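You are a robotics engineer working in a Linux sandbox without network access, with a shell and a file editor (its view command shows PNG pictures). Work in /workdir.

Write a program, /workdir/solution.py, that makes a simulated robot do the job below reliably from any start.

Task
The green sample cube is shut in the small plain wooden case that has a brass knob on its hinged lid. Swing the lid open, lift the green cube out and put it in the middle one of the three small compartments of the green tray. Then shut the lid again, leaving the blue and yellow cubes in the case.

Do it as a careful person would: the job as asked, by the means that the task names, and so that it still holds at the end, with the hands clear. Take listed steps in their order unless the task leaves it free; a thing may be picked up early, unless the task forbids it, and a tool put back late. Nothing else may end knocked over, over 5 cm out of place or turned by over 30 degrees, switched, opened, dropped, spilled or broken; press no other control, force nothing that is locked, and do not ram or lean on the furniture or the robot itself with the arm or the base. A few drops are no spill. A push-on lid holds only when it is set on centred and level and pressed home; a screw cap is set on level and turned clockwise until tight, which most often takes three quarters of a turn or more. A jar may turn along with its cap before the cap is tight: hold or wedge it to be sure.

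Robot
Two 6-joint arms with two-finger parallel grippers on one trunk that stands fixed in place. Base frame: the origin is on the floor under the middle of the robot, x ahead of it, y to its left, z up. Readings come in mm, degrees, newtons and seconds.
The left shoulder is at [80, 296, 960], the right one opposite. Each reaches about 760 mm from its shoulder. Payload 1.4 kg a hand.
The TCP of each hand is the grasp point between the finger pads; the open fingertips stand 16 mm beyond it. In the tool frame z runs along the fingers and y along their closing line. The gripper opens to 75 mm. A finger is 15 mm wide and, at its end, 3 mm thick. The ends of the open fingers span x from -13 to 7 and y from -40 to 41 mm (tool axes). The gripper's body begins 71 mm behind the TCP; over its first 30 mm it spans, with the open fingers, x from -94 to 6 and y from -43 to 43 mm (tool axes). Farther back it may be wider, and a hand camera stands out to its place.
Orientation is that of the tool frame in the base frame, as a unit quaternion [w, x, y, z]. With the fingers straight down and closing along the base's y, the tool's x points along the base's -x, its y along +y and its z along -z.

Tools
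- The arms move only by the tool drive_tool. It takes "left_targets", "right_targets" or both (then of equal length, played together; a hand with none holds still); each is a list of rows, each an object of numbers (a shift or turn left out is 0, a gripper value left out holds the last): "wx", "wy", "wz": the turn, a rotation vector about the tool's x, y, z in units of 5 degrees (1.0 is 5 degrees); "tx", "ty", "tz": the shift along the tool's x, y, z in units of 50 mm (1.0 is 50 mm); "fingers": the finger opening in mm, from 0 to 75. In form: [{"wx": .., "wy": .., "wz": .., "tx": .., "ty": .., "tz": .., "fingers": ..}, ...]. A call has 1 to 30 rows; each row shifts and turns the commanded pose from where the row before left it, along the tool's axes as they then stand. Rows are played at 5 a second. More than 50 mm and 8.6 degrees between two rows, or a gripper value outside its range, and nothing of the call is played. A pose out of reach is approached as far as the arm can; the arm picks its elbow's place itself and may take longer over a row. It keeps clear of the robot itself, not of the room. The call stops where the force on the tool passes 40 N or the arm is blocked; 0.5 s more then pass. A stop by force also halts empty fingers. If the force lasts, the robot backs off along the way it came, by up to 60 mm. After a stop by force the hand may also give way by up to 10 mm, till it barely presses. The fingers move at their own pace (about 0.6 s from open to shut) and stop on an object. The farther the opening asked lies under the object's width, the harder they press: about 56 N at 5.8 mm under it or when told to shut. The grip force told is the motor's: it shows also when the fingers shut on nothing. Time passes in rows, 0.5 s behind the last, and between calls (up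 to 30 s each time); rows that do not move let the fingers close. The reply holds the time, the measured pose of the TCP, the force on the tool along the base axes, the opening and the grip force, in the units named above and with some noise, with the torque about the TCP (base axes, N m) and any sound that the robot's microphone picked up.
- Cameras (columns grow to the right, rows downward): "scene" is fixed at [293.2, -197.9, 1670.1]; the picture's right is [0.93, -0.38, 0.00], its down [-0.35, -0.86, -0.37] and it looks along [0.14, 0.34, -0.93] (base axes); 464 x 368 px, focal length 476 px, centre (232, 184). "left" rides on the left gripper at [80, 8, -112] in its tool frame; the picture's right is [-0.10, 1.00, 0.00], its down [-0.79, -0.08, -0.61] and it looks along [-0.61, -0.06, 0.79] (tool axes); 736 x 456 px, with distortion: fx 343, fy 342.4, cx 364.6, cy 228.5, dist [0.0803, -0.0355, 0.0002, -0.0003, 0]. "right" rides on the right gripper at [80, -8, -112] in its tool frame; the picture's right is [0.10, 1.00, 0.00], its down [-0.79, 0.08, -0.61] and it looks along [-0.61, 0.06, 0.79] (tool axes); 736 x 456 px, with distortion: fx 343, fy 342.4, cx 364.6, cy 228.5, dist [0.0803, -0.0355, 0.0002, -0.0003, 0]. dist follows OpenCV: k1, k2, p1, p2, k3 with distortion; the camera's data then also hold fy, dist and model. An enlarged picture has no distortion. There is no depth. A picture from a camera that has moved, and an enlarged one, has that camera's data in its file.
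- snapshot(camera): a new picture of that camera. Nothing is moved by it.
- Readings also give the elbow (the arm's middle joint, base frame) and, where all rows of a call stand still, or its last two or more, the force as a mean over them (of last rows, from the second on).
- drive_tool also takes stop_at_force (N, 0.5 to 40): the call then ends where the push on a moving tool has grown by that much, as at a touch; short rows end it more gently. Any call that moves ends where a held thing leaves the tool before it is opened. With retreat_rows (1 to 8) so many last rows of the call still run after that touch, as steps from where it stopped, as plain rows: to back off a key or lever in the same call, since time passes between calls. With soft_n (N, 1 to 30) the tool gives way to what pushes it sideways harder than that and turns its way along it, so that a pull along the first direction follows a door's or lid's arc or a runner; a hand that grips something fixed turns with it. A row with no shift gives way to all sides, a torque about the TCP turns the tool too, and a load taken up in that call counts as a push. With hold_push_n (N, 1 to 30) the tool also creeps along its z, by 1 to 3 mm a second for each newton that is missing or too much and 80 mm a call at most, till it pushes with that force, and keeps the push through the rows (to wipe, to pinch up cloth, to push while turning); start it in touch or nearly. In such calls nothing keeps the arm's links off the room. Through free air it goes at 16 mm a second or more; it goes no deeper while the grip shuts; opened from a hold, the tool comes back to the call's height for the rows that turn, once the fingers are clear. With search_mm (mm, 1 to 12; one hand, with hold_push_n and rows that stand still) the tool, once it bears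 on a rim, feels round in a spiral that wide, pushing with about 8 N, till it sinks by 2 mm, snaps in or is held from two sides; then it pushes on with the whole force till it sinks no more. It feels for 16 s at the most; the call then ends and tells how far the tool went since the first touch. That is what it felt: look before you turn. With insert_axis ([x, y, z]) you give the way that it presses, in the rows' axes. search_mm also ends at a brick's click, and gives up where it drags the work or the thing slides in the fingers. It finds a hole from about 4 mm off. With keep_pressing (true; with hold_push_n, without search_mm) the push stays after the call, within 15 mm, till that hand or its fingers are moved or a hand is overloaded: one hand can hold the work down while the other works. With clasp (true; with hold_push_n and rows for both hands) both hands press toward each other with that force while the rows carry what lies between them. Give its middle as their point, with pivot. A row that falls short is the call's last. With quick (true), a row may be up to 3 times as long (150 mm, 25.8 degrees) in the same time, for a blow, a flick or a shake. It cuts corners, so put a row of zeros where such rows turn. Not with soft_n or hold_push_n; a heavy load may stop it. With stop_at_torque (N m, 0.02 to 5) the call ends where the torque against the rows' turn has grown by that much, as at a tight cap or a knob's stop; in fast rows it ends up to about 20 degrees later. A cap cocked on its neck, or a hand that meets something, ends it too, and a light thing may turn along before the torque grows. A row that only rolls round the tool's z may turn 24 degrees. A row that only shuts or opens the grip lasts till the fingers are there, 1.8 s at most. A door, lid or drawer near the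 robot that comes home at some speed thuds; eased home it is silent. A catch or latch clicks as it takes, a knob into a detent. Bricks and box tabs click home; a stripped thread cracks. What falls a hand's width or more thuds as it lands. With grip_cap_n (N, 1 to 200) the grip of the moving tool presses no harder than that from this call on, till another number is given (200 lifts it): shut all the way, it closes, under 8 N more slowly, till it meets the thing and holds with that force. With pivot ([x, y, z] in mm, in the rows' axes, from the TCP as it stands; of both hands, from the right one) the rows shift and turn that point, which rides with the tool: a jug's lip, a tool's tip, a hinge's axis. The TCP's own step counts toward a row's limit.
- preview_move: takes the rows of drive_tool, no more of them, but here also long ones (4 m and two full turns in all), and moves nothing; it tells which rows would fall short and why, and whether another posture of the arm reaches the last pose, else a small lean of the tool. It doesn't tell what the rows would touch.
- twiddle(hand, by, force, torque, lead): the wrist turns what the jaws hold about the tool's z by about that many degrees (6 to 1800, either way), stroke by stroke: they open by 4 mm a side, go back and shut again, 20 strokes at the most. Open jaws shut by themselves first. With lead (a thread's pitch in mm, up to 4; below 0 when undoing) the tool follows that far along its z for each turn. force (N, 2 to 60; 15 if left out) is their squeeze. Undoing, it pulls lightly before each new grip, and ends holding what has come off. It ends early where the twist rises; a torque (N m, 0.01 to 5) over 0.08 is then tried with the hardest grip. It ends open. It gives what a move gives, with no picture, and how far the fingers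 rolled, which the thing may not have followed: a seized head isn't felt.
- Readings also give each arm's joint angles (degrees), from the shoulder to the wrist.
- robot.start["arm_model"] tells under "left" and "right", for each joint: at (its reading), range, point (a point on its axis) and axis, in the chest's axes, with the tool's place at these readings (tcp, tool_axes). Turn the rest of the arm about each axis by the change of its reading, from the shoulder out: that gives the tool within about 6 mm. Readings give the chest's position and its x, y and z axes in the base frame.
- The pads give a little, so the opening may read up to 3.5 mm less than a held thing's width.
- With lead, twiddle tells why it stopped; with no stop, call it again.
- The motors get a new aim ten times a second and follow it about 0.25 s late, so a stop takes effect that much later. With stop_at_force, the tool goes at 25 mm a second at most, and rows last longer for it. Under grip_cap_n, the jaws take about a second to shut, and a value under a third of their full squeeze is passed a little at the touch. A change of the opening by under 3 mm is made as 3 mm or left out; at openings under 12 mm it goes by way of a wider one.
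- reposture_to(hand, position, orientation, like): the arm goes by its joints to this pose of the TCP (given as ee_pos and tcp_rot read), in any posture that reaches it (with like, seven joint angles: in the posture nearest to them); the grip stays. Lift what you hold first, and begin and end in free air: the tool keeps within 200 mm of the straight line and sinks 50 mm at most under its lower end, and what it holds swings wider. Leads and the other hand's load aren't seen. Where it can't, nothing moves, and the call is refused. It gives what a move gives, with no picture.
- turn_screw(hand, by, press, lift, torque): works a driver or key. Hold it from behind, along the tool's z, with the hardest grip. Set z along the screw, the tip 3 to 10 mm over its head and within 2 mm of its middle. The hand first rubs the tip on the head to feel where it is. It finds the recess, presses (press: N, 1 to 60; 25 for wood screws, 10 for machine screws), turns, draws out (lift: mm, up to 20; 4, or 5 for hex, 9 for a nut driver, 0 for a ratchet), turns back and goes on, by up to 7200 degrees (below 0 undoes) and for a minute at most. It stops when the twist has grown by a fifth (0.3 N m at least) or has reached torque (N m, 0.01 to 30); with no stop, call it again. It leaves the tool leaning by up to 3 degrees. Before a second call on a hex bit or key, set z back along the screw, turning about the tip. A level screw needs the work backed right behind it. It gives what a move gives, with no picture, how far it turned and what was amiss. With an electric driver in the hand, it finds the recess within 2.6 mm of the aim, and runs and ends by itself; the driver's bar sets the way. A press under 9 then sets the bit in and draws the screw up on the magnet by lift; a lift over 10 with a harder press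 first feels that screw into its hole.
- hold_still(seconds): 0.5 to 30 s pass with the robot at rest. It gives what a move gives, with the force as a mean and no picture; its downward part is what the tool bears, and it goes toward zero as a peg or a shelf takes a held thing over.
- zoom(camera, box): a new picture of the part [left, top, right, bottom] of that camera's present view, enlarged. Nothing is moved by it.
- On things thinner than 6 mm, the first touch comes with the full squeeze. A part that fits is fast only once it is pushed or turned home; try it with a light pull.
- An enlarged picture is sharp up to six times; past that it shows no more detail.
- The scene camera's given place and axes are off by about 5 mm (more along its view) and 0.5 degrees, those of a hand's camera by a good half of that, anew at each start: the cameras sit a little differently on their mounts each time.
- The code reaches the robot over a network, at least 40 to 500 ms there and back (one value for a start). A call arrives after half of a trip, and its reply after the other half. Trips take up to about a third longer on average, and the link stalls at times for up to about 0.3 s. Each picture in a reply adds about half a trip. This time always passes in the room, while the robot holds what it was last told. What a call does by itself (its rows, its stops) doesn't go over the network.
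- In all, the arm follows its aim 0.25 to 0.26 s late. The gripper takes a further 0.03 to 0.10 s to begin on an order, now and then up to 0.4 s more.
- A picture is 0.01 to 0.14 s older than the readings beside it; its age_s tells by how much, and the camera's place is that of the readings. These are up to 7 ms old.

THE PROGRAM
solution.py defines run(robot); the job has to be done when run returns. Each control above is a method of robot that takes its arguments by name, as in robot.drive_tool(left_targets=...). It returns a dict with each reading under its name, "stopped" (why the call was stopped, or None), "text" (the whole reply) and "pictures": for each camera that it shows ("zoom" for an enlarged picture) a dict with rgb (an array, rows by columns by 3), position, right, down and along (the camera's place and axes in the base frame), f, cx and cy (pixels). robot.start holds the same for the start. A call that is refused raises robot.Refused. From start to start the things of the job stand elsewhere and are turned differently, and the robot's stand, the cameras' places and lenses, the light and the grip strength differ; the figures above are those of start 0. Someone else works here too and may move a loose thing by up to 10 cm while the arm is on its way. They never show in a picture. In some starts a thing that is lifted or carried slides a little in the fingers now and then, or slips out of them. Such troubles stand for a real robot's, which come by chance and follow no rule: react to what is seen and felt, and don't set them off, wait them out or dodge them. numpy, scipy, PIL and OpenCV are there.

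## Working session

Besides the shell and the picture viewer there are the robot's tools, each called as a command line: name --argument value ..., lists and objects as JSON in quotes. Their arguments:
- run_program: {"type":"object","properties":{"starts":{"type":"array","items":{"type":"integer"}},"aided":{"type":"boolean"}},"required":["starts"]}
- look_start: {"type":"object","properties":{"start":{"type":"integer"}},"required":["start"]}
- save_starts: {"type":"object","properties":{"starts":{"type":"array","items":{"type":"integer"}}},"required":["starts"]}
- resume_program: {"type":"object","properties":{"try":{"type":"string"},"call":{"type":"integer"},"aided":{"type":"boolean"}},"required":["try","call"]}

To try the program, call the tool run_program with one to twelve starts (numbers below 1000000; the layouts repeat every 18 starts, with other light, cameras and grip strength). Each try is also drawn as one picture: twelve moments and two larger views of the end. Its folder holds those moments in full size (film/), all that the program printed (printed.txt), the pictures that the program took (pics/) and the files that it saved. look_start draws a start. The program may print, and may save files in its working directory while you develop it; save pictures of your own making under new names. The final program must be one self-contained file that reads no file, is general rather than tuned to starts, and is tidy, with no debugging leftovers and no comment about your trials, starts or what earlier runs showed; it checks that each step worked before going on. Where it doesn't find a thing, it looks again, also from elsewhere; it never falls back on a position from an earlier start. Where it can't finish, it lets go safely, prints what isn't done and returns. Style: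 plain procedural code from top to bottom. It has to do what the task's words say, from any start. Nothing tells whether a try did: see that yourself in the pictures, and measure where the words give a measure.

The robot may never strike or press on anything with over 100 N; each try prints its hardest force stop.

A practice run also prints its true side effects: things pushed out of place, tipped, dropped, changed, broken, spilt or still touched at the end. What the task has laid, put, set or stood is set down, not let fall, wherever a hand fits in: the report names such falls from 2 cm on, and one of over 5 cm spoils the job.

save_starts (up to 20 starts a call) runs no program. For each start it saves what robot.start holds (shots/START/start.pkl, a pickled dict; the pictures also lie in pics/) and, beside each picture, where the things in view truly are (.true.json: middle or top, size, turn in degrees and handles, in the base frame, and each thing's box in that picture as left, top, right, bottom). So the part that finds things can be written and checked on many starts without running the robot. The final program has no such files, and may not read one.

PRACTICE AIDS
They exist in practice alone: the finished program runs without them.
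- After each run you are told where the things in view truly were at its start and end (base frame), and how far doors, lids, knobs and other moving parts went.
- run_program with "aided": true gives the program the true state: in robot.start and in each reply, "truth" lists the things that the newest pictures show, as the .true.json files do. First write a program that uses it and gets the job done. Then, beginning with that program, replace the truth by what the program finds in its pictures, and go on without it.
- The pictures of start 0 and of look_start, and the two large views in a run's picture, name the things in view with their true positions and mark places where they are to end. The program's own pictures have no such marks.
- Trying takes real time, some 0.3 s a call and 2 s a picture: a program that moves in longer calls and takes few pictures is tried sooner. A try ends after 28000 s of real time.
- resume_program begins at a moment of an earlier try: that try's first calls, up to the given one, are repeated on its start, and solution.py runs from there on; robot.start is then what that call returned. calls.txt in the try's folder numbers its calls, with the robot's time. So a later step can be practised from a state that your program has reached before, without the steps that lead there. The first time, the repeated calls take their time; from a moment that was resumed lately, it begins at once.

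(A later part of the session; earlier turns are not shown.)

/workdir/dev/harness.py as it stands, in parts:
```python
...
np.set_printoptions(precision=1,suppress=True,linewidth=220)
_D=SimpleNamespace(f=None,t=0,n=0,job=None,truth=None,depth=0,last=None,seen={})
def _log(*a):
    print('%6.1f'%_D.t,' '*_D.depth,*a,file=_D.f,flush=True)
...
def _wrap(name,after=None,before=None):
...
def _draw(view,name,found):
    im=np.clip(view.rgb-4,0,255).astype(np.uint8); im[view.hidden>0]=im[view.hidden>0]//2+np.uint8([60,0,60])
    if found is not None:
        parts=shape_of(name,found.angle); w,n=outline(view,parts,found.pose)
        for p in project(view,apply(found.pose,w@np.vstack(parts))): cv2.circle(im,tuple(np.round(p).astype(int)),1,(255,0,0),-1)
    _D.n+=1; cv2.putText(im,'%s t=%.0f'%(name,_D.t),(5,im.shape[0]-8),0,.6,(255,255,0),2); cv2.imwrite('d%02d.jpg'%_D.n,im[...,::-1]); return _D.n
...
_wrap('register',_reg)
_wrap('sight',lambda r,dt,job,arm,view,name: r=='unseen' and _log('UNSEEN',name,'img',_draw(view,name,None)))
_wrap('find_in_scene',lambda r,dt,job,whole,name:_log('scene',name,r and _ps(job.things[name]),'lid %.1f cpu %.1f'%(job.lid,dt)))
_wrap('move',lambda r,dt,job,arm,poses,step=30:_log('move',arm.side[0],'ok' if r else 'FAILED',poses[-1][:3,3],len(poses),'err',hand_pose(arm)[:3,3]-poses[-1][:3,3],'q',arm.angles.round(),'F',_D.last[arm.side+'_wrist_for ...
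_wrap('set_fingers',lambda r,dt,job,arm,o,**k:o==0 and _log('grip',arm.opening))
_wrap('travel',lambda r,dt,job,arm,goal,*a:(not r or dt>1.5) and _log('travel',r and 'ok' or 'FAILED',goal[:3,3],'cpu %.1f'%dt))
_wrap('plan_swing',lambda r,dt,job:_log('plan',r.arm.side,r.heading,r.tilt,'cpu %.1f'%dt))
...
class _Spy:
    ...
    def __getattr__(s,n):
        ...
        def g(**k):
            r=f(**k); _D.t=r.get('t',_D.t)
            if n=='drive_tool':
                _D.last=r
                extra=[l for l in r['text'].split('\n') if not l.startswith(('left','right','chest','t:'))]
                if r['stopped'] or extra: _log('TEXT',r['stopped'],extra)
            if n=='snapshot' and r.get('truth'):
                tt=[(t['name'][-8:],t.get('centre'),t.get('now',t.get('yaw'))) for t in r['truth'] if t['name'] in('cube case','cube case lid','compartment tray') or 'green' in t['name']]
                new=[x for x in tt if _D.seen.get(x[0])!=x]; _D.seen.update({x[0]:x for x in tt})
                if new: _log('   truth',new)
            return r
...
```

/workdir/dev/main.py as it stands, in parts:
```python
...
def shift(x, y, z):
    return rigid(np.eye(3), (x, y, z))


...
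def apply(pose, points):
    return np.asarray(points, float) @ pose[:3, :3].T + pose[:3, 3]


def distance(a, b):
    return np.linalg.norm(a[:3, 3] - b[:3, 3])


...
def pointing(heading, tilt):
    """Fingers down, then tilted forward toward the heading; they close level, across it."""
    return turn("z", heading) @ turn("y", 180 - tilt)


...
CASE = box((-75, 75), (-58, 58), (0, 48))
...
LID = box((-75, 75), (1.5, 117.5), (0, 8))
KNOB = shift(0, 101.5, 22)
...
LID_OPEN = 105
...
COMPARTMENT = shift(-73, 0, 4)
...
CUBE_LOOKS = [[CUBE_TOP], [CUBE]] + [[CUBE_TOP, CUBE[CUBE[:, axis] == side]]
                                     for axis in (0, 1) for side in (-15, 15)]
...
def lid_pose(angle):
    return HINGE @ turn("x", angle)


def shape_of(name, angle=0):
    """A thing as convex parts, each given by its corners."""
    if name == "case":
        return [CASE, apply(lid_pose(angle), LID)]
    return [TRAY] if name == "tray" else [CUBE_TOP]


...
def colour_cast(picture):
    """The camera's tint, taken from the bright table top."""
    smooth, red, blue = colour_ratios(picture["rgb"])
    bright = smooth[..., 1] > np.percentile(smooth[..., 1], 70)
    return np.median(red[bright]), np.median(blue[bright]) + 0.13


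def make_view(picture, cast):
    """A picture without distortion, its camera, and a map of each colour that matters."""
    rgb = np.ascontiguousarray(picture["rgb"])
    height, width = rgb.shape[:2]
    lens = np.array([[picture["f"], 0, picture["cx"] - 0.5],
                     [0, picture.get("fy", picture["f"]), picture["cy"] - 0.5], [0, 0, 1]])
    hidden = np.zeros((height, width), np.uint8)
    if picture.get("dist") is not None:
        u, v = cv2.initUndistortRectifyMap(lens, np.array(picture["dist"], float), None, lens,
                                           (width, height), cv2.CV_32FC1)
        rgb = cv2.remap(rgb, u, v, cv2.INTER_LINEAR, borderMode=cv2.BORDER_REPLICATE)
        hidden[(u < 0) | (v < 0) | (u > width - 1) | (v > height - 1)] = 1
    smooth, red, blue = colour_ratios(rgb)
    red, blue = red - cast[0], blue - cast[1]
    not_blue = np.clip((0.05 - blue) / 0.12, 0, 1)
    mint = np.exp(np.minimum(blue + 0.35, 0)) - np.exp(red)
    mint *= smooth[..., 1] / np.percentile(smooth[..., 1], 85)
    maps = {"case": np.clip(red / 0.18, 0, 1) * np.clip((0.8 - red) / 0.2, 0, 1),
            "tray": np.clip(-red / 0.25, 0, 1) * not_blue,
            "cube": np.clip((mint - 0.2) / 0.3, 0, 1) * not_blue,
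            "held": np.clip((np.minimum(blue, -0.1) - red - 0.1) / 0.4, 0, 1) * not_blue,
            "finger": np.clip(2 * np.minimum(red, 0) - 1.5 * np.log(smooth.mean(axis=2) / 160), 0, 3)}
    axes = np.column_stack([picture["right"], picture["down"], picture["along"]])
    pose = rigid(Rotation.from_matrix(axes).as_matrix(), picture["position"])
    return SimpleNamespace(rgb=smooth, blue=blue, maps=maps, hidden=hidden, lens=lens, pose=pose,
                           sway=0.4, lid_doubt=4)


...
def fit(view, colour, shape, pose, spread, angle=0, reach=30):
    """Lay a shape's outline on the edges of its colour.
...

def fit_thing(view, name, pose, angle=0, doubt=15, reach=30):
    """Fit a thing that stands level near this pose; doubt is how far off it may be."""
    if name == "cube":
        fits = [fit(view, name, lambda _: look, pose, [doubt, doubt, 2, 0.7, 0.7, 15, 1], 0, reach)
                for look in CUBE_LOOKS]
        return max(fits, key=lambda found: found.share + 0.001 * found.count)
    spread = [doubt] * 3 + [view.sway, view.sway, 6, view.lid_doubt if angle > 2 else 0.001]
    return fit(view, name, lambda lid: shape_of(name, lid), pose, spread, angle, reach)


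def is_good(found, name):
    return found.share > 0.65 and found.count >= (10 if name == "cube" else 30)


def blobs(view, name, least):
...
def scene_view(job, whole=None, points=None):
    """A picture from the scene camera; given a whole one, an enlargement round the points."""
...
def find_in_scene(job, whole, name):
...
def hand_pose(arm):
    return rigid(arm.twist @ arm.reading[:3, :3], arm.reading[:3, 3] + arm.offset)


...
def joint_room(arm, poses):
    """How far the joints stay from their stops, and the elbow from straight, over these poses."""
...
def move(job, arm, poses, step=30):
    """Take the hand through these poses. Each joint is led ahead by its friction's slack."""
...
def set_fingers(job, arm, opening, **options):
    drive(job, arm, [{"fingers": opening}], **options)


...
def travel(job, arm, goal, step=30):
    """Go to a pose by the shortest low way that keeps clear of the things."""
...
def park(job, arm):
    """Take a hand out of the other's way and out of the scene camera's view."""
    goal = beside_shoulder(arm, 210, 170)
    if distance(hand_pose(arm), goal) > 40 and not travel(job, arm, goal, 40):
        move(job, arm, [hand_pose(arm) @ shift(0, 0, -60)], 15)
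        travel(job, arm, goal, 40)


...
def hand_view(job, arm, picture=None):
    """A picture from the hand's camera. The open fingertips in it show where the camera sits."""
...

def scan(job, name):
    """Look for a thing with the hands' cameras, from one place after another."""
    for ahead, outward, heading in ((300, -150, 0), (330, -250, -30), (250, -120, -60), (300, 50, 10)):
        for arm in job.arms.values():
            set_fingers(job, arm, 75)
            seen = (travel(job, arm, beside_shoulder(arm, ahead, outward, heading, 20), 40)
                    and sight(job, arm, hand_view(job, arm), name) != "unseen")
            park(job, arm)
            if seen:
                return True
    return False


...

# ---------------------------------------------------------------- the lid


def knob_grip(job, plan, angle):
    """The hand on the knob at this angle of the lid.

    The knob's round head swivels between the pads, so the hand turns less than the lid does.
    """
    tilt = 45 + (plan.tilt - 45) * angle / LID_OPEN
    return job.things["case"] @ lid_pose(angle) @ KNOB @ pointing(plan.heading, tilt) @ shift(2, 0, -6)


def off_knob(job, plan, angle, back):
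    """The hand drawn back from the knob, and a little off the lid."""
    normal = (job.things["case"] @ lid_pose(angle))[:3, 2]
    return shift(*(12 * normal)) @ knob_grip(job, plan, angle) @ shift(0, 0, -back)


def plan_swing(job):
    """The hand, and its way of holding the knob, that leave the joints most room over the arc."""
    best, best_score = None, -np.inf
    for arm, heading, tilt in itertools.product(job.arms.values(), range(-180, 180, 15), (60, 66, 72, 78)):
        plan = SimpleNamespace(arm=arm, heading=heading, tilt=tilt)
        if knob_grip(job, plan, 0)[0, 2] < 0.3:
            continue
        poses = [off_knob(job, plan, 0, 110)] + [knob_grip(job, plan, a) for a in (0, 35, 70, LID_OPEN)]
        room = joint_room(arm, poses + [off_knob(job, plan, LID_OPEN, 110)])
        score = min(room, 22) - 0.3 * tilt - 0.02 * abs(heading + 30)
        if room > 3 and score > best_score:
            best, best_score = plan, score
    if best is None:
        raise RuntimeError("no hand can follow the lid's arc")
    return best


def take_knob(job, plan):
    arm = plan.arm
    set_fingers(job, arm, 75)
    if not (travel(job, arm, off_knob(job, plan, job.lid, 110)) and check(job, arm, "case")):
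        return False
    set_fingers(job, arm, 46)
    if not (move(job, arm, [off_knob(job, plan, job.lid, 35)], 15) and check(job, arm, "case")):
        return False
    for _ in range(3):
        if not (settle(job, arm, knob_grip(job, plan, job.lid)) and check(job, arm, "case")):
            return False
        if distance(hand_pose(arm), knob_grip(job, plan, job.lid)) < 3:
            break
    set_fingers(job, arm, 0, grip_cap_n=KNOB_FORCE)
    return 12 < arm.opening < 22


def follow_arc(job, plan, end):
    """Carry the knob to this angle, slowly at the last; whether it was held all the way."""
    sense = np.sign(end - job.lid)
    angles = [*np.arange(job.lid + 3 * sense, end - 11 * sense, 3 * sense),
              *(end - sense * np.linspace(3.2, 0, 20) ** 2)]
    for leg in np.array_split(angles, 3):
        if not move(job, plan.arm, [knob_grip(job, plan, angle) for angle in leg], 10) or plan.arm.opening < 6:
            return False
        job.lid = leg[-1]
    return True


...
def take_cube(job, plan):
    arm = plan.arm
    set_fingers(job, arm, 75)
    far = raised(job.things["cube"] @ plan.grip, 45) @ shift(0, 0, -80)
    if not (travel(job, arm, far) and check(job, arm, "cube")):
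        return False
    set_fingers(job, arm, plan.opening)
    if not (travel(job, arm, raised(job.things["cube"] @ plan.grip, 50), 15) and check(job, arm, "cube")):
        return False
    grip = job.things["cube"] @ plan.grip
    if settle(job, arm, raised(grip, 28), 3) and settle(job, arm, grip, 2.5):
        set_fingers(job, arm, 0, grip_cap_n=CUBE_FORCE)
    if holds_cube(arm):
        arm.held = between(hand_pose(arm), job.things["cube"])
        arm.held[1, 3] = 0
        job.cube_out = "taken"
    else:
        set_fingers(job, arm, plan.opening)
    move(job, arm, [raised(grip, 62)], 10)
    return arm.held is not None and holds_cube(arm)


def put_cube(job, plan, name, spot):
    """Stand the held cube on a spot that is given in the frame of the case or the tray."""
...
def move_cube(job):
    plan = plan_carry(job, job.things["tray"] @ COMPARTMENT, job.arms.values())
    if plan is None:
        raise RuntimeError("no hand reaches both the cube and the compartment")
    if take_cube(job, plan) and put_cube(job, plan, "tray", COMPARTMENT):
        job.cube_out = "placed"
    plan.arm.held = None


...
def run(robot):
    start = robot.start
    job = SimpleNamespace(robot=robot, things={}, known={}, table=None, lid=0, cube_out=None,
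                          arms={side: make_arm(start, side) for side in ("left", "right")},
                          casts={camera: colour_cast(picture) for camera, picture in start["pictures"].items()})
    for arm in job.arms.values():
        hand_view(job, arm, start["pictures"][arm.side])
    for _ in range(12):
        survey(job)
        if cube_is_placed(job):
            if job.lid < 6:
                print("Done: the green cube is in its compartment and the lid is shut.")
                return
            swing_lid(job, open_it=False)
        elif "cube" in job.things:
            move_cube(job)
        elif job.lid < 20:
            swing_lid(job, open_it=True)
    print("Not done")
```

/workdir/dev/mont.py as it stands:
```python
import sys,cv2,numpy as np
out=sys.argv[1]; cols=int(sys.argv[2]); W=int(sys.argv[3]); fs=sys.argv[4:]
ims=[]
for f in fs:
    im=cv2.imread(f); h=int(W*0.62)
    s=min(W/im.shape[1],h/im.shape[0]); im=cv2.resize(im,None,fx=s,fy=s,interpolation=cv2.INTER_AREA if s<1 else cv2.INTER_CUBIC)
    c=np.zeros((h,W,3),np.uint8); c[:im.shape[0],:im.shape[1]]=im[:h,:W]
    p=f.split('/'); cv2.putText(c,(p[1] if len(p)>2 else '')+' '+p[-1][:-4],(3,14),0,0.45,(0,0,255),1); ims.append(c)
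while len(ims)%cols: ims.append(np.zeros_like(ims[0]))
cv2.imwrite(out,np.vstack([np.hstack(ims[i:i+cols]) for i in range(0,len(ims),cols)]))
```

View /tmp/m.png

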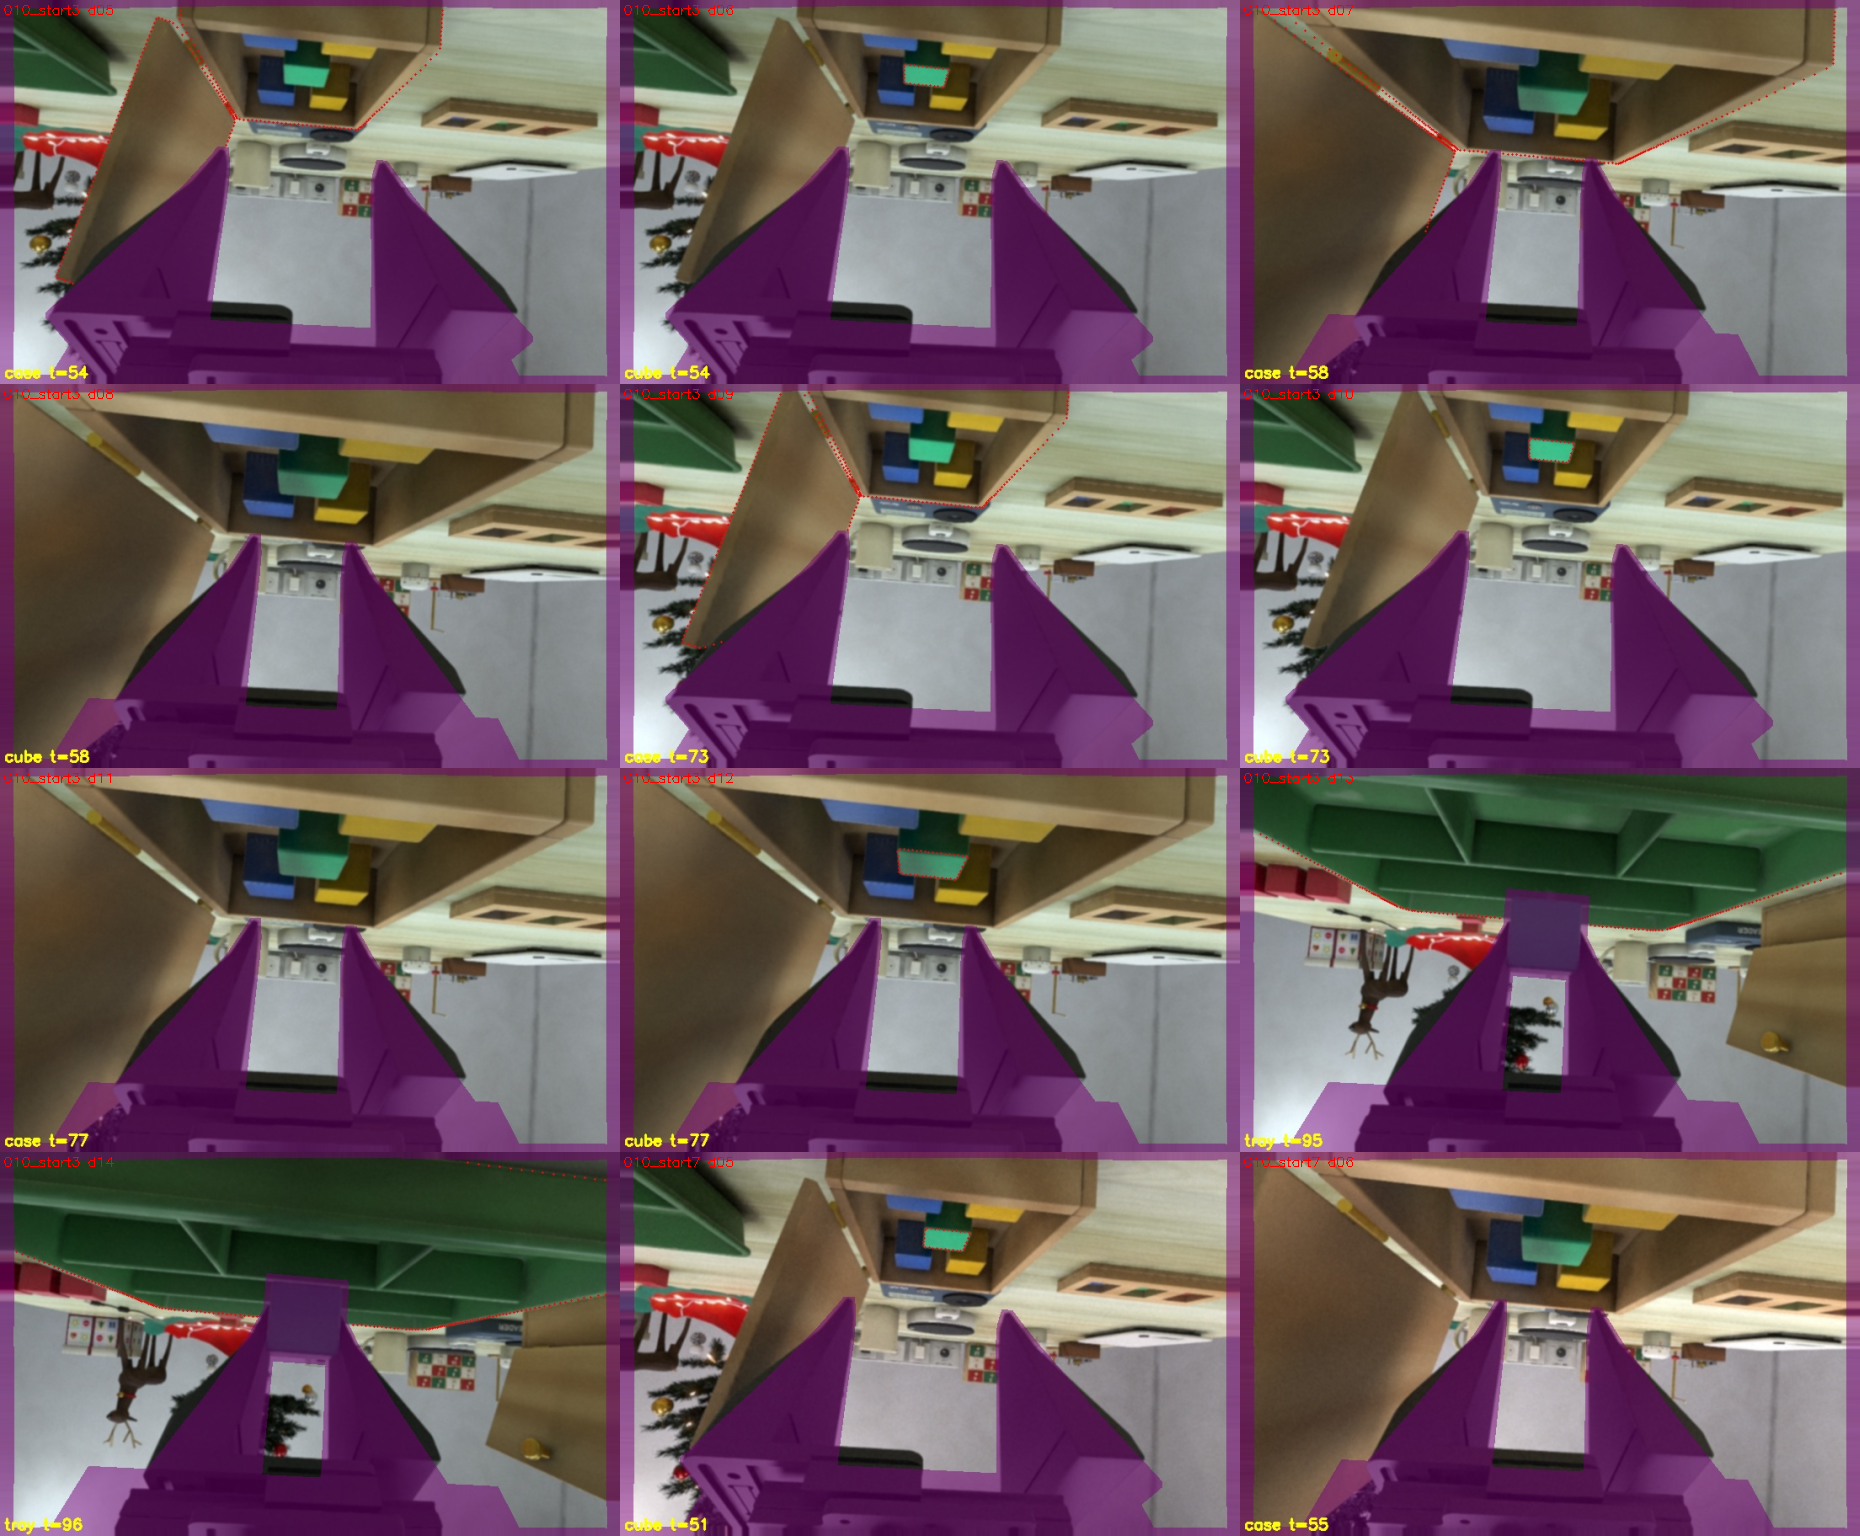

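View /workdir/runs/010_start3/film.png

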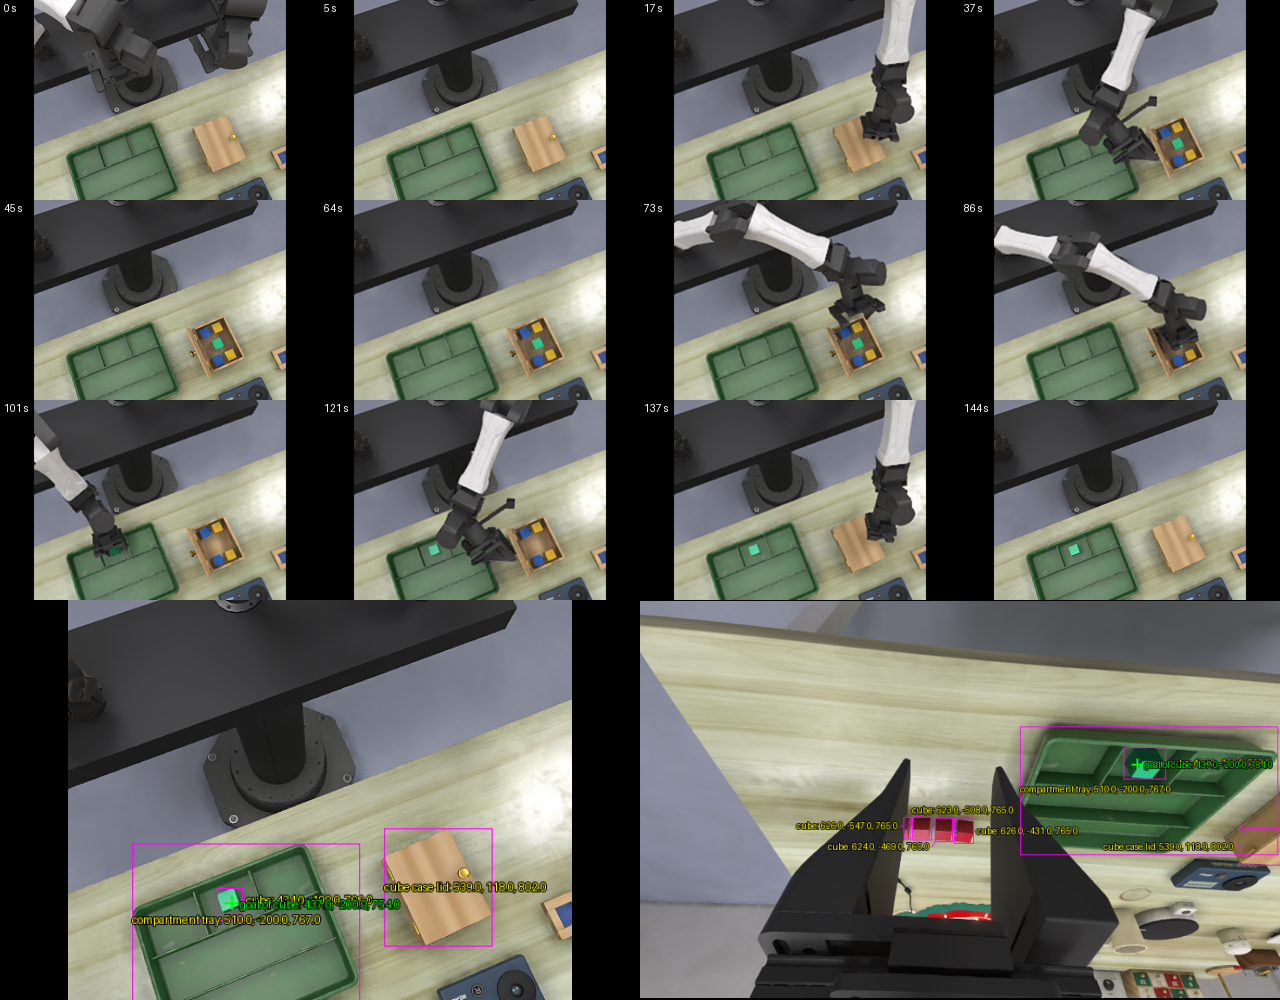

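```bash
cd /workdir/dev; ls ../runs/010_start4/pics | grep png | tr '\n' ' '; echo;  ls ../runs/010_start3/pics | grep png | tr '\n' ' '; cat > t7.py <<'E'
from main import *; from ld import pic
import sys,glob,os
ims=[]
for spec in sys.argv[1:]:
    run,n=spec.split(':'); f=glob.glob('/workdir/runs/%s/pics/%s*png'%(run,n))[0]; c=f[:-4].split('_')[-1]; c='scene' if c=='zoom' else c
    cast=colour_cast(pic(run,'000_'+c))
    p=pic(run,n); v=make_view(p,cast)
    smooth=v.rgb; red=np.log(smooth[...,0]/smooth[...,1])-cast[0]; blue=v.blue
    m=(np.exp(np.minimum(blue + 0.35, 0)) - np.exp(red))*smooth[..., 1] / np.percentile(smooth[..., 1], 85)*np.clip((0.05-v.blue)/0.12,0,1); m=np.clip(m,0,1)
    mm=cv2.GaussianBlur(m,(0,0),3)
    if c!='scene': mm[200:]=0
    y,x=np.unravel_index(np.argmax(mm),m.shape); print(spec,np.round(cast,2),m[y,x].round(2),v.rgb[y,x].round(),red[y,x].round(2),blue[y,x].round(2))
    x=np.clip(x,100,m.shape[1]-100); y=np.clip(y,80,m.shape[0]-80)
    a=np.uint8(v.rgb-4)[y-80:y+80,x-100:x+100,::-1]; bb=cv2.applyColorMap(np.uint8(m*255),cv2.COLORMAP_JET)[y-80:y+80,x-100:x+100]
    ims.append(cv2.resize(np.hstack([a,bb]),None,fx=1.5,fy=1.5))
while len(ims)%3: ims.append(ims[0]*0)
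cv2.imwrite('/tmp/m.png',np.vstack([np.hstack(ims[i:i+3]) for i in range(0,len(ims),3)]))
E
```

```text
000_left.png 000_right.png 000_scene.png 004_scene.png 005_zoom.png 006_zoom.png 010_left.png 013_left.png 016_left.png 027_scene.png 028_zoom.png 029_zoom.png 030_zoom.png 034_left.png 038_left.png 047_left.png 049_left.png 057_scene.png 058_zoom.png 059_zoom.png 060_zoom.png 064_left.png 069_left.png 073_left.png 077_left.png 080_left.png 097_scene.png 098_zoom.png 099_zoom.png 100_zoom.png 103_left.png 
000_left.png 000_right.png 000_scene.png 004_scene.png 005_zoom.png 006_zoom.png 010_left.png 013_left.png 016_left.png 021_left.png 033_scene.png 034_zoom.png 035_zoom.png 036_zoom.png 040_right.png 043_right.png 046_scene.png 047_zoom.png 048_zoom.png 049_zoom.png 053_right.png 056_right.png 068_right.png 070_right.png 077_scene.png 078_zoom.png 079_zoom.png 080_zoom.png 084_left.png 087_left.png 091_left.png 101_scene.png 102_zoom.png 103_zoom.png 104_zoom.png 
```

```bash
cd /workdir/dev; python t7.py 010_start4:057 010_start4:060 010_start4:030 010_start4:064 010_start4:038 010_start3:043 010_start3:056 010_start3:040 010_start3:080
```

```text
010_start4:057 [ 0.   -0.03] 0.59 [ 59. 181. 128.] -1.13 -0.32
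010_start4:060 [ 0.   -0.03] 0.66 [ 64. 198. 141.] -1.13 -0.32
010_start4:030 [ 0.   -0.03] 0.91 [ 49. 213. 149.] -1.48 -0.33
010_start4:064 [-0.   -0.01] 0.76 [ 67. 204. 153.] -1.11 -0.28
010_start4:038 [-0.   -0.01] 0.64 [ 54. 156. 111.] -1.06 -0.33
010_start3:043 [-0.07 -0.02] 0.52 [ 68. 151. 113.] -0.74 -0.27
010_start3:056 [-0.07 -0.02] 0.54 [ 68. 159. 117.] -0.78 -0.28
010_start3:040 [-0.07 -0.02] 0.68 [ 63. 187. 136.] -1.03 -0.3
010_start3:080 [-0.01 -0.04] 0.78 [ 81. 207. 157.] -0.93 -0.24
```

View /tmp/m.png

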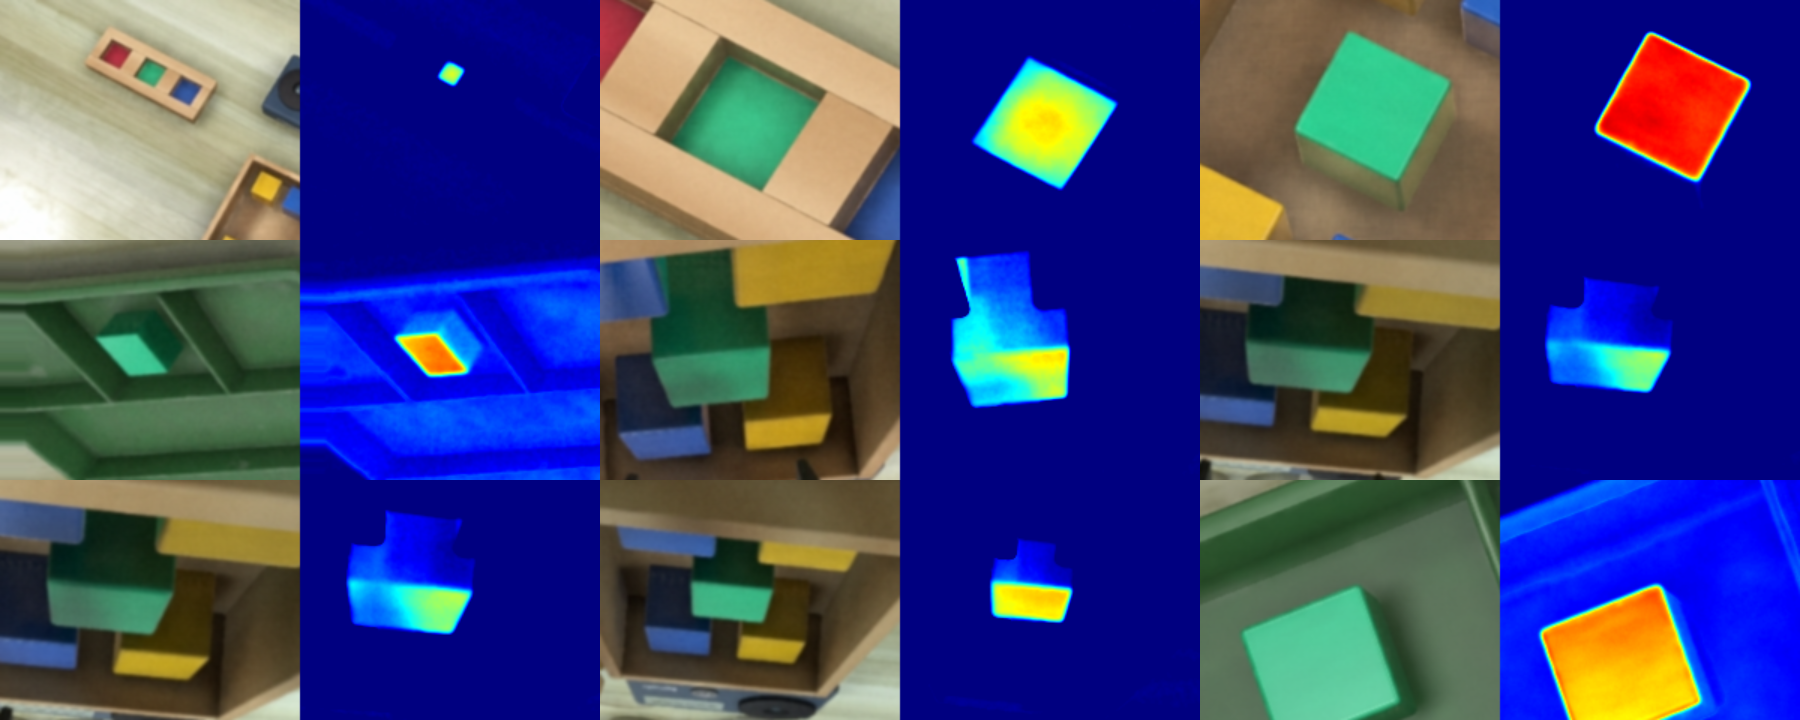

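```bash
cd /workdir; python dev/mont.py /tmp/m.png 3 620 runs/010_start4/pics/057_scene.png runs/010_start4/pics/059_zoom.png runs/010_start4/d10.jpg runs/010_start[1256]/film/11*; sed -n '/follow_arc/,/survey/p' runs/010_start1/dbg.txt | cut -c1-200
```

```text
  23.0   >> follow_arc
  27.3    move l ok [481.3 106.3 893.6] 17 err [-3.1  7.  -1.6] q [ 40.  27. 107.   6. 130. -31.] F [-3.0, 5.5, -0.2] open 17.1
  31.7    move l ok [482.1  28.3 900.3] 17 err [-2.8 -0.1  9.4] q [ 52.  46.  86.  12. 154. -56.] F [-4.6, 4.9, 3.3] open 17.1
  36.0    move l ok [482.3  15.8 895.7] 16 err [-1.  -0.1 11. ] q [ 53.  50.  82.  13. 157. -61.] F [-1.8, 3.7, 4.1] open 17.1
  37.3   move l ok [482.3  15.8 895.7] 1 err [-0.1  0.8 10.4] q [ 53.  50.  82.  12. 157. -61.] F [-1.8, 0.7, 5.0] open 17.1
  38.5   move l ok [482.3  15.8 895.7] 1 err [ 0.1  0.5 10.3] q [ 53.  50.  82.  12. 157. -61.] F [0.5, -5.1, 5.8] open 17.1
  39.7   move l ok [482.3  15.8 895.7] 1 err [ 0.1  0.3 10.2] q [ 53.  50.  82.  12. 157. -61.] F [0.5, -4.2, 4.4] open 17.1
  41.0   move l ok [482.3  15.8 895.7] 1 err [ 0.1  0.4 10.1] q [ 53.  50.  82.  12. 157. -61.] F [-0.4, -1.4, 5.0] open 17.1
  42.2   move l ok [482.3  15.8 895.7] 1 err [ 0.1  0.6 10.1] q [ 53.  50.  82.  12. 158. -61.] F [-0.6, -1.0, 5.5] open 17.1
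  46.4   move l ok [422.3 -33.5 929.1] 2 err [ -1.7   0.1 -14.5] q [ 62.  58.  64.  45. 165. -35.] F [-0.1, 12.3, 1.5] open 45.9
  46.4  >> survey
 128.9   >> follow_arc
 133.2    move l ok [494.4  90.1 897.6] 17 err [-0.2 -0.6  0.5] q [ 43.  29. 105.   3. 134. -26.] F [3.4, -3.6, -1.8] open 17.1
 137.4    move l ok [492.  147.3 837.1] 17 err [4.  1.  1.3] q [ 23.  21. 127. -18.  96.  -9.] F [-1.1, 0.1, 2.8] open 17.1
 141.7    move l ok [491.9 151.5 822.6] 17 err [ 4.5  2.  -2.2] q [ 20.  23. 128. -23.  88.  -7.] F [0.9, -0.8, 2.1] open 17.1
 142.8   move l ok [491.9 151.5 822.6] 1 err [ 4.1  2.3 -0.7] q [ 20.  23. 128. -23.  88.  -7.] F [2.5, -0.9, -3.1] open 17.1
 144.0   TEXT None ['heard: thud']
 146.5   move l ok [447.8 176.7 892.9] 2 err [-2.  -0.1 -1.5] q [ 19.   0. 140. -16.  88.  -7.] F [3.6, -3.2, -1.7] open 46.2
 146.5  >> survey
```

View /tmp/m.png

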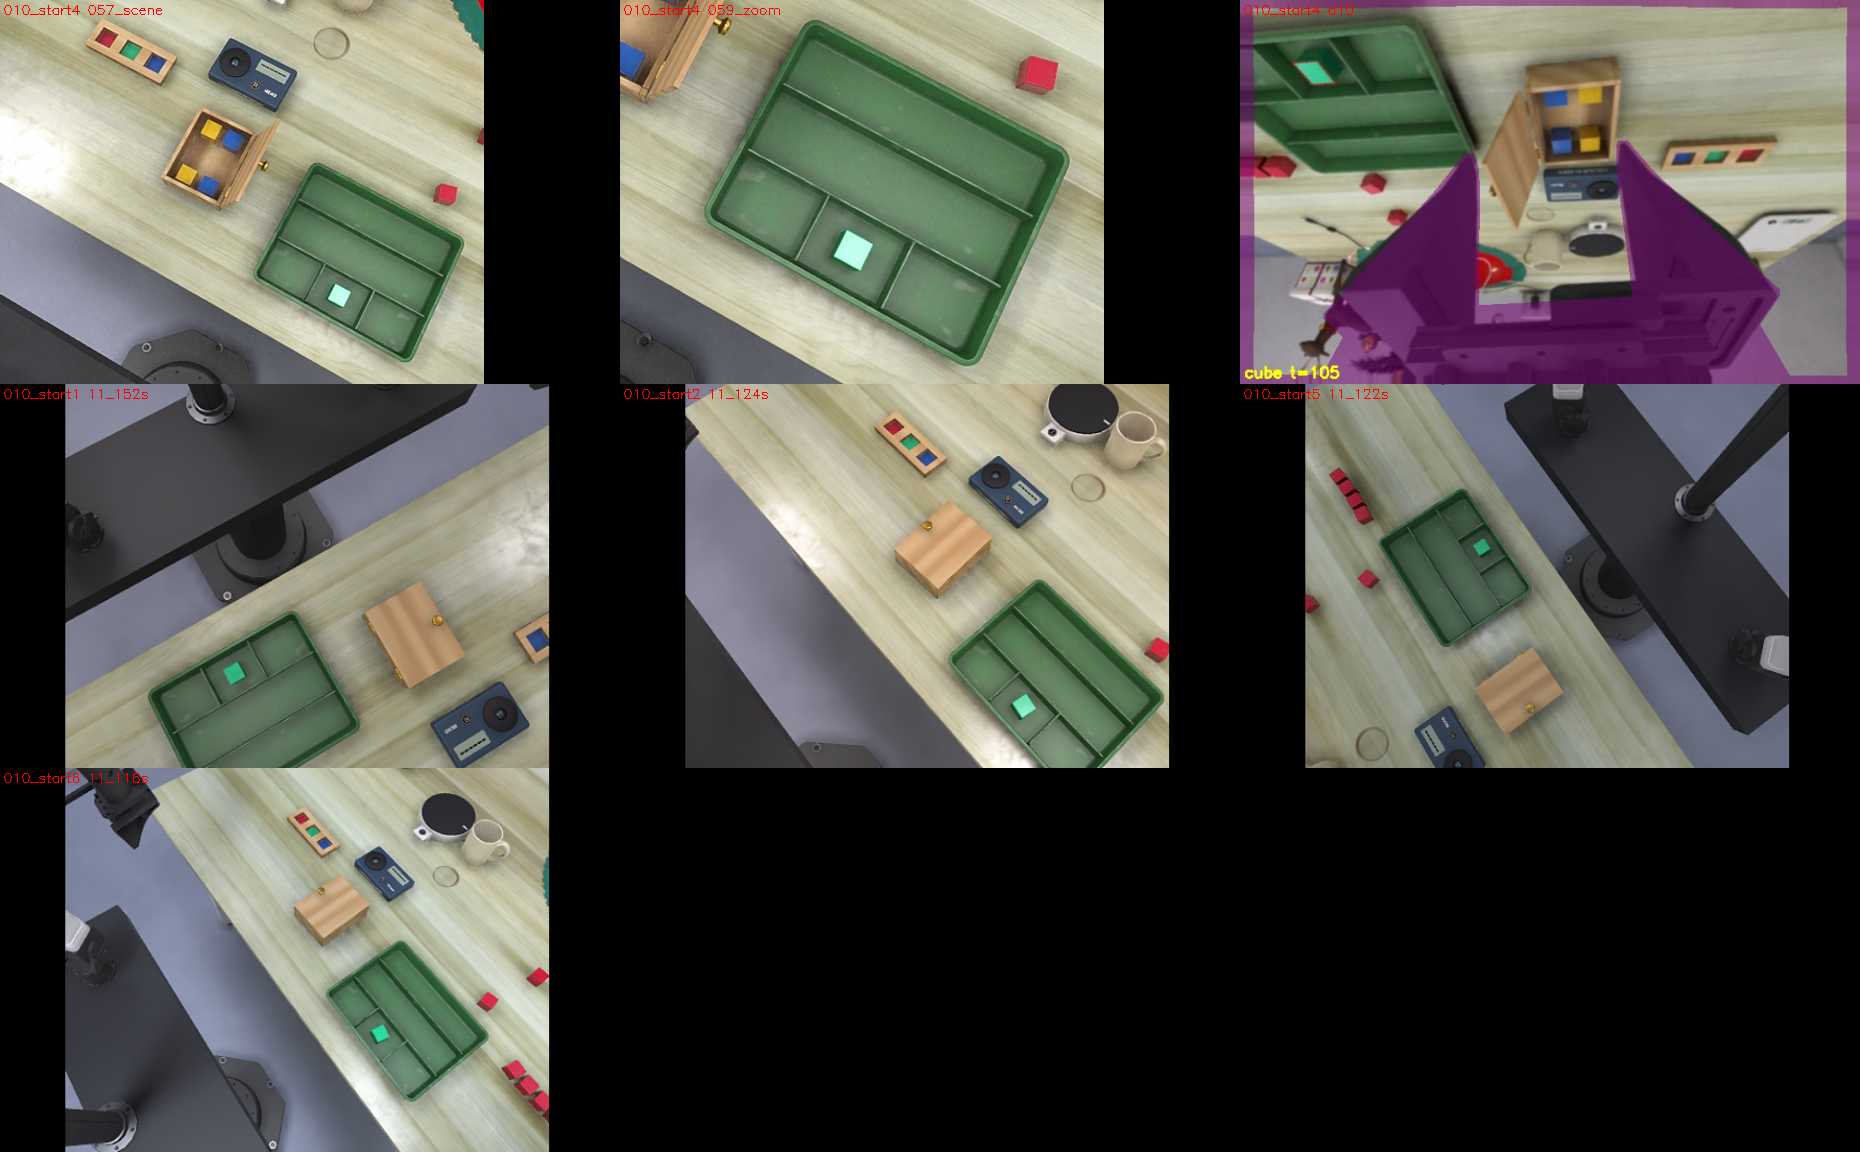

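```bash
cd /workdir; python - <<'E'
s=open('dev/main.py').read()
def rep(a,b,n=1):
    global s
    assert s.count(a)>=1,a
    s=s.replace(a,b)
def between(a,b,new):
    global s
    i=s.index(a); j=s.index(b,i) if b else len(s)
    s=s[:i]+new+s[j:]
rep("""        return [CASE, apply(lid_pose(angle), LID)]
""","""        lid = apply(lid_pose(angle), LID)
        return [CASE, lid, np.vstack([CASE[[1, 5]], lid[[0, 4]]])]
""")
between("    mint = np.exp(np.minimum(blue + 0.35","""            "held":""","""    bright = smooth[..., 1] / np.percentile(smooth[..., 1], 85)
    mint = np.exp(np.minimum(blue + 0.35, 0)) - np.exp(red)
    maps = {"case": np.clip(red / 0.18, 0, 1) * np.clip((0.8 - red) / 0.2, 0, 1),
            "tray": np.clip(-red / 0.25, 0, 1) * not_blue,
            "cube": np.clip(mint * bright ** 3 / 0.4, 0, 1) * not_blue,
            "faces": np.clip(-red / 0.3, 0, 1) * not_blue * 2.5 * bright * np.exp(blue),
""")
between("def fit_thing(","def is_good(",'''def fit_thing(view, name, pose, angle=0, doubt=15, reach=30):
    """Fit a thing that stands level near this pose; doubt is how far off it may be."""
    if name == "cube":
        fits = [fit(view, "faces", lambda _: look, pose, [doubt, doubt, 2, 0.7, 0.7, 15, 1], 0, reach)
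                for look in CUBE_LOOKS]
        return max(fits, key=lambda found: found.share + 0.001 * found.count)
    spread = [doubt] * 3 + [view.sway, view.sway, 6, view.lid_doubt]
    found = fit(view, name, lambda lid: shape_of(name, lid), pose, spread, angle, reach)
    if name == "case" and found.angle < 3:
        found = fit(view, name, lambda _: shape_of(name), pose, spread, 0, reach)
    return found


''')
between("def scan(","# ---------------------------------------------------------------- the lid",'''def places_to_look(job, name):
    """Where a thing may be: the likely places first, then all over the table ahead."""
    likely = [job.known[name]] if name in job.known else []
    if name == "cube":
        likely += [job.things["tray"] @ COMPARTMENT, job.things["case"]]
    x, _, z = job.arms["left"].points[0]
    table = z - 200 if job.table is None else job.table
    return likely + [shift(x + ahead, y, table) for ahead in (470, 320) for y in (0, 250, -250)]


def scan(job, name):
    """Look for a thing with the hands' cameras, at one place after another."""
    for place in places_to_look(job, name):
        options = [(arm, shift(*place[:3, 3]) @ pointing(heading, tilt) @ shift(10, 0, -210))
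                   for arm in job.arms.values() for heading in (-30, 0, 30) for tilt in (10, 25)]
        arm, pose = max(options, key=lambda option: joint_room(option[0], option[1:]))
        set_fingers(job, arm, 75)
        seen = travel(job, arm, pose, 40)
        if seen:
            view = hand_view(job, arm)
            for holder in ("case", "tray"):
                if name == "cube" and distance(job.things[holder], place) < 150:
                    sight(job, arm, view, holder)
            seen = sight(job, arm, view, name) != "unseen"
        park(job, arm)
        if seen:
            return True
    return False


def survey(job):
    """With the hands out of the way, find the case, its lid's angle, the tray and the cube."""
    for arm in job.arms.values():
        park(job, arm)
    whole = scene_view(job)
    for name in ("case", "tray"):
        if not find_in_scene(job, whole, name) and not scan(job, name):
            raise RuntimeError("the %s was not found" % name)
    job.things.pop("cube", None)
    if (job.lid > 20 or "cube" in job.known) and not find_in_scene(job, whole, "cube"):
        scan(job, "cube")


''')
between("def knob_grip(","def off_knob(",'''def at_knob(job, plan, angle):
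    """The hand's pose, were its grasp point in the middle of the knob at this angle of the lid.

    The knob's round head swivels between the pads, so the hand turns less than the lid does.
    """
    tilt = 45 + (plan.tilt - 45) * angle / LID_OPEN
    return job.things["case"] @ lid_pose(angle) @ KNOB @ pointing(plan.heading, tilt)


def knob_grip(job, plan, angle):
    return at_knob(job, plan, angle) @ shift(*plan.hold)


''')
rep("plan = SimpleNamespace(arm=arm, heading=heading, tilt=tilt)","plan = SimpleNamespace(arm=arm, heading=heading, tilt=tilt, hold=(2, 0, -6))")
between("def follow_arc(","    set_fingers(job, arm, 46)\n    here, normal",'''def follow_arc(job, plan, stops):
    """Carry the knob through these angles, slowly to the last; whether it was held all the way.

    At each stop a look tells anew where the hinge is, so that the hand doesn't drag the case.
    """
    arm = plan.arm
    for stop in stops:
        last = stop == stops[-1]
        angles = np.linspace(job.lid, stop, int(abs(stop - job.lid) / (0.5 if last else 3)) + 2)
        if not move(job, arm, [knob_grip(job, plan, angle) for angle in angles[1:]], 10):
            return False
        job.lid = max(stop, 0)
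        if not holds_knob(arm):
            return False
        if not last:
            view = hand_view(job, arm)
            view.lid_doubt = 3
            if sight(job, arm, view, "case") != "unseen":
                plan.hold = between(at_knob(job, plan, job.lid), hand_pose(arm))[:3, 3]
    return True


def swing_lid(job, open_it):
    """Swing the lid open or shut by its knob, let go and draw back."""
    plan = plan_swing(job)
    arm = plan.arm
    if take_knob(job, plan):
        stops = [25, 50, 75, 96, LID_OPEN - 2] if open_it else [80, 55, 30, 9, -2]
        ahead = [stop for stop in stops if (stop > job.lid) == open_it]
        if not follow_arc(job, plan, ahead) and holds_knob(arm) and job.lid < 90:
            follow_arc(job, plan, [min(job.lid, 9), -2])
''')
rep("    return 12 < arm.opening < 22\n","    return holds_knob(arm)\n")
rep("def take_knob(","def holds_knob(arm):\n    return 6 < arm.opening < 22\n\n\ndef take_knob(")
rep("""        job.cube_out = "taken"
""","")
rep("""    if take_cube(job, plan) and put_cube(job, plan, "tray", COMPARTMENT):
        job.cube_out = "placed"
""","""    if take_cube(job, plan):
        put_cube(job, plan, "tray", COMPARTMENT)
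""")
rep(" cube_out=None,","")
open('dev/main.py','w').write(s)
h=open('dev/harness.py').read()
h=h.replace("_wrap('sight',lambda r,dt,job,arm,view,name: r=='unseen' and _log('UNSEEN',name,'img',_draw(view,name,None)))",
"""_wrap('sight',lambda r,dt,job,arm,view,name: r=='unseen' and _log('UNSEEN',name,'img',_draw(view,name,None)))
_sight=sight
def sight(job,arm,view,name):
    _D.recs.append(dict(name=name,side=arm.side,png=_D.png,meta=_D.meta,cast=job.casts[arm.side],pose=view.pose.copy(),hidden=np.packbits(view.hidden),things=dict(job.things),lid=job.lid,table=job.table,lid_doubt=view.lid_doubt,t=_D.t,hand=hand_pose(arm),held=arm.held))
    return _sight(job,arm,view,name)""")
h=h.replace("seen={})","seen={},recs=[])")
h=h.replace("            if n=='snapshot' and r.get('truth'):","""            if n=='snapshot':
                p=r['pictures'][k['camera']]; _D.png=cv2.imencode('.png',p['rgb'])[1]; _D.meta={a:b for a,b in p.items() if a!='rgb'}
            if n=='snapshot' and r.get('truth'):""")
h+="    _pickle.dump(_D.recs,open('recs.pkl','wb'))\n"
open('dev/harness.py','w').write(h)
E
cat dev/main.py dev/harness.py > solution.py; cd dev; python -c "
from main import *
print(CASE[[1,5]],LID[[0,4]])"
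```

```text
[[-75. -58.  48.]
 [ 75. -58.  48.]] [[-75.    1.5   0. ]
 [ 75.    1.5   0. ]]
```

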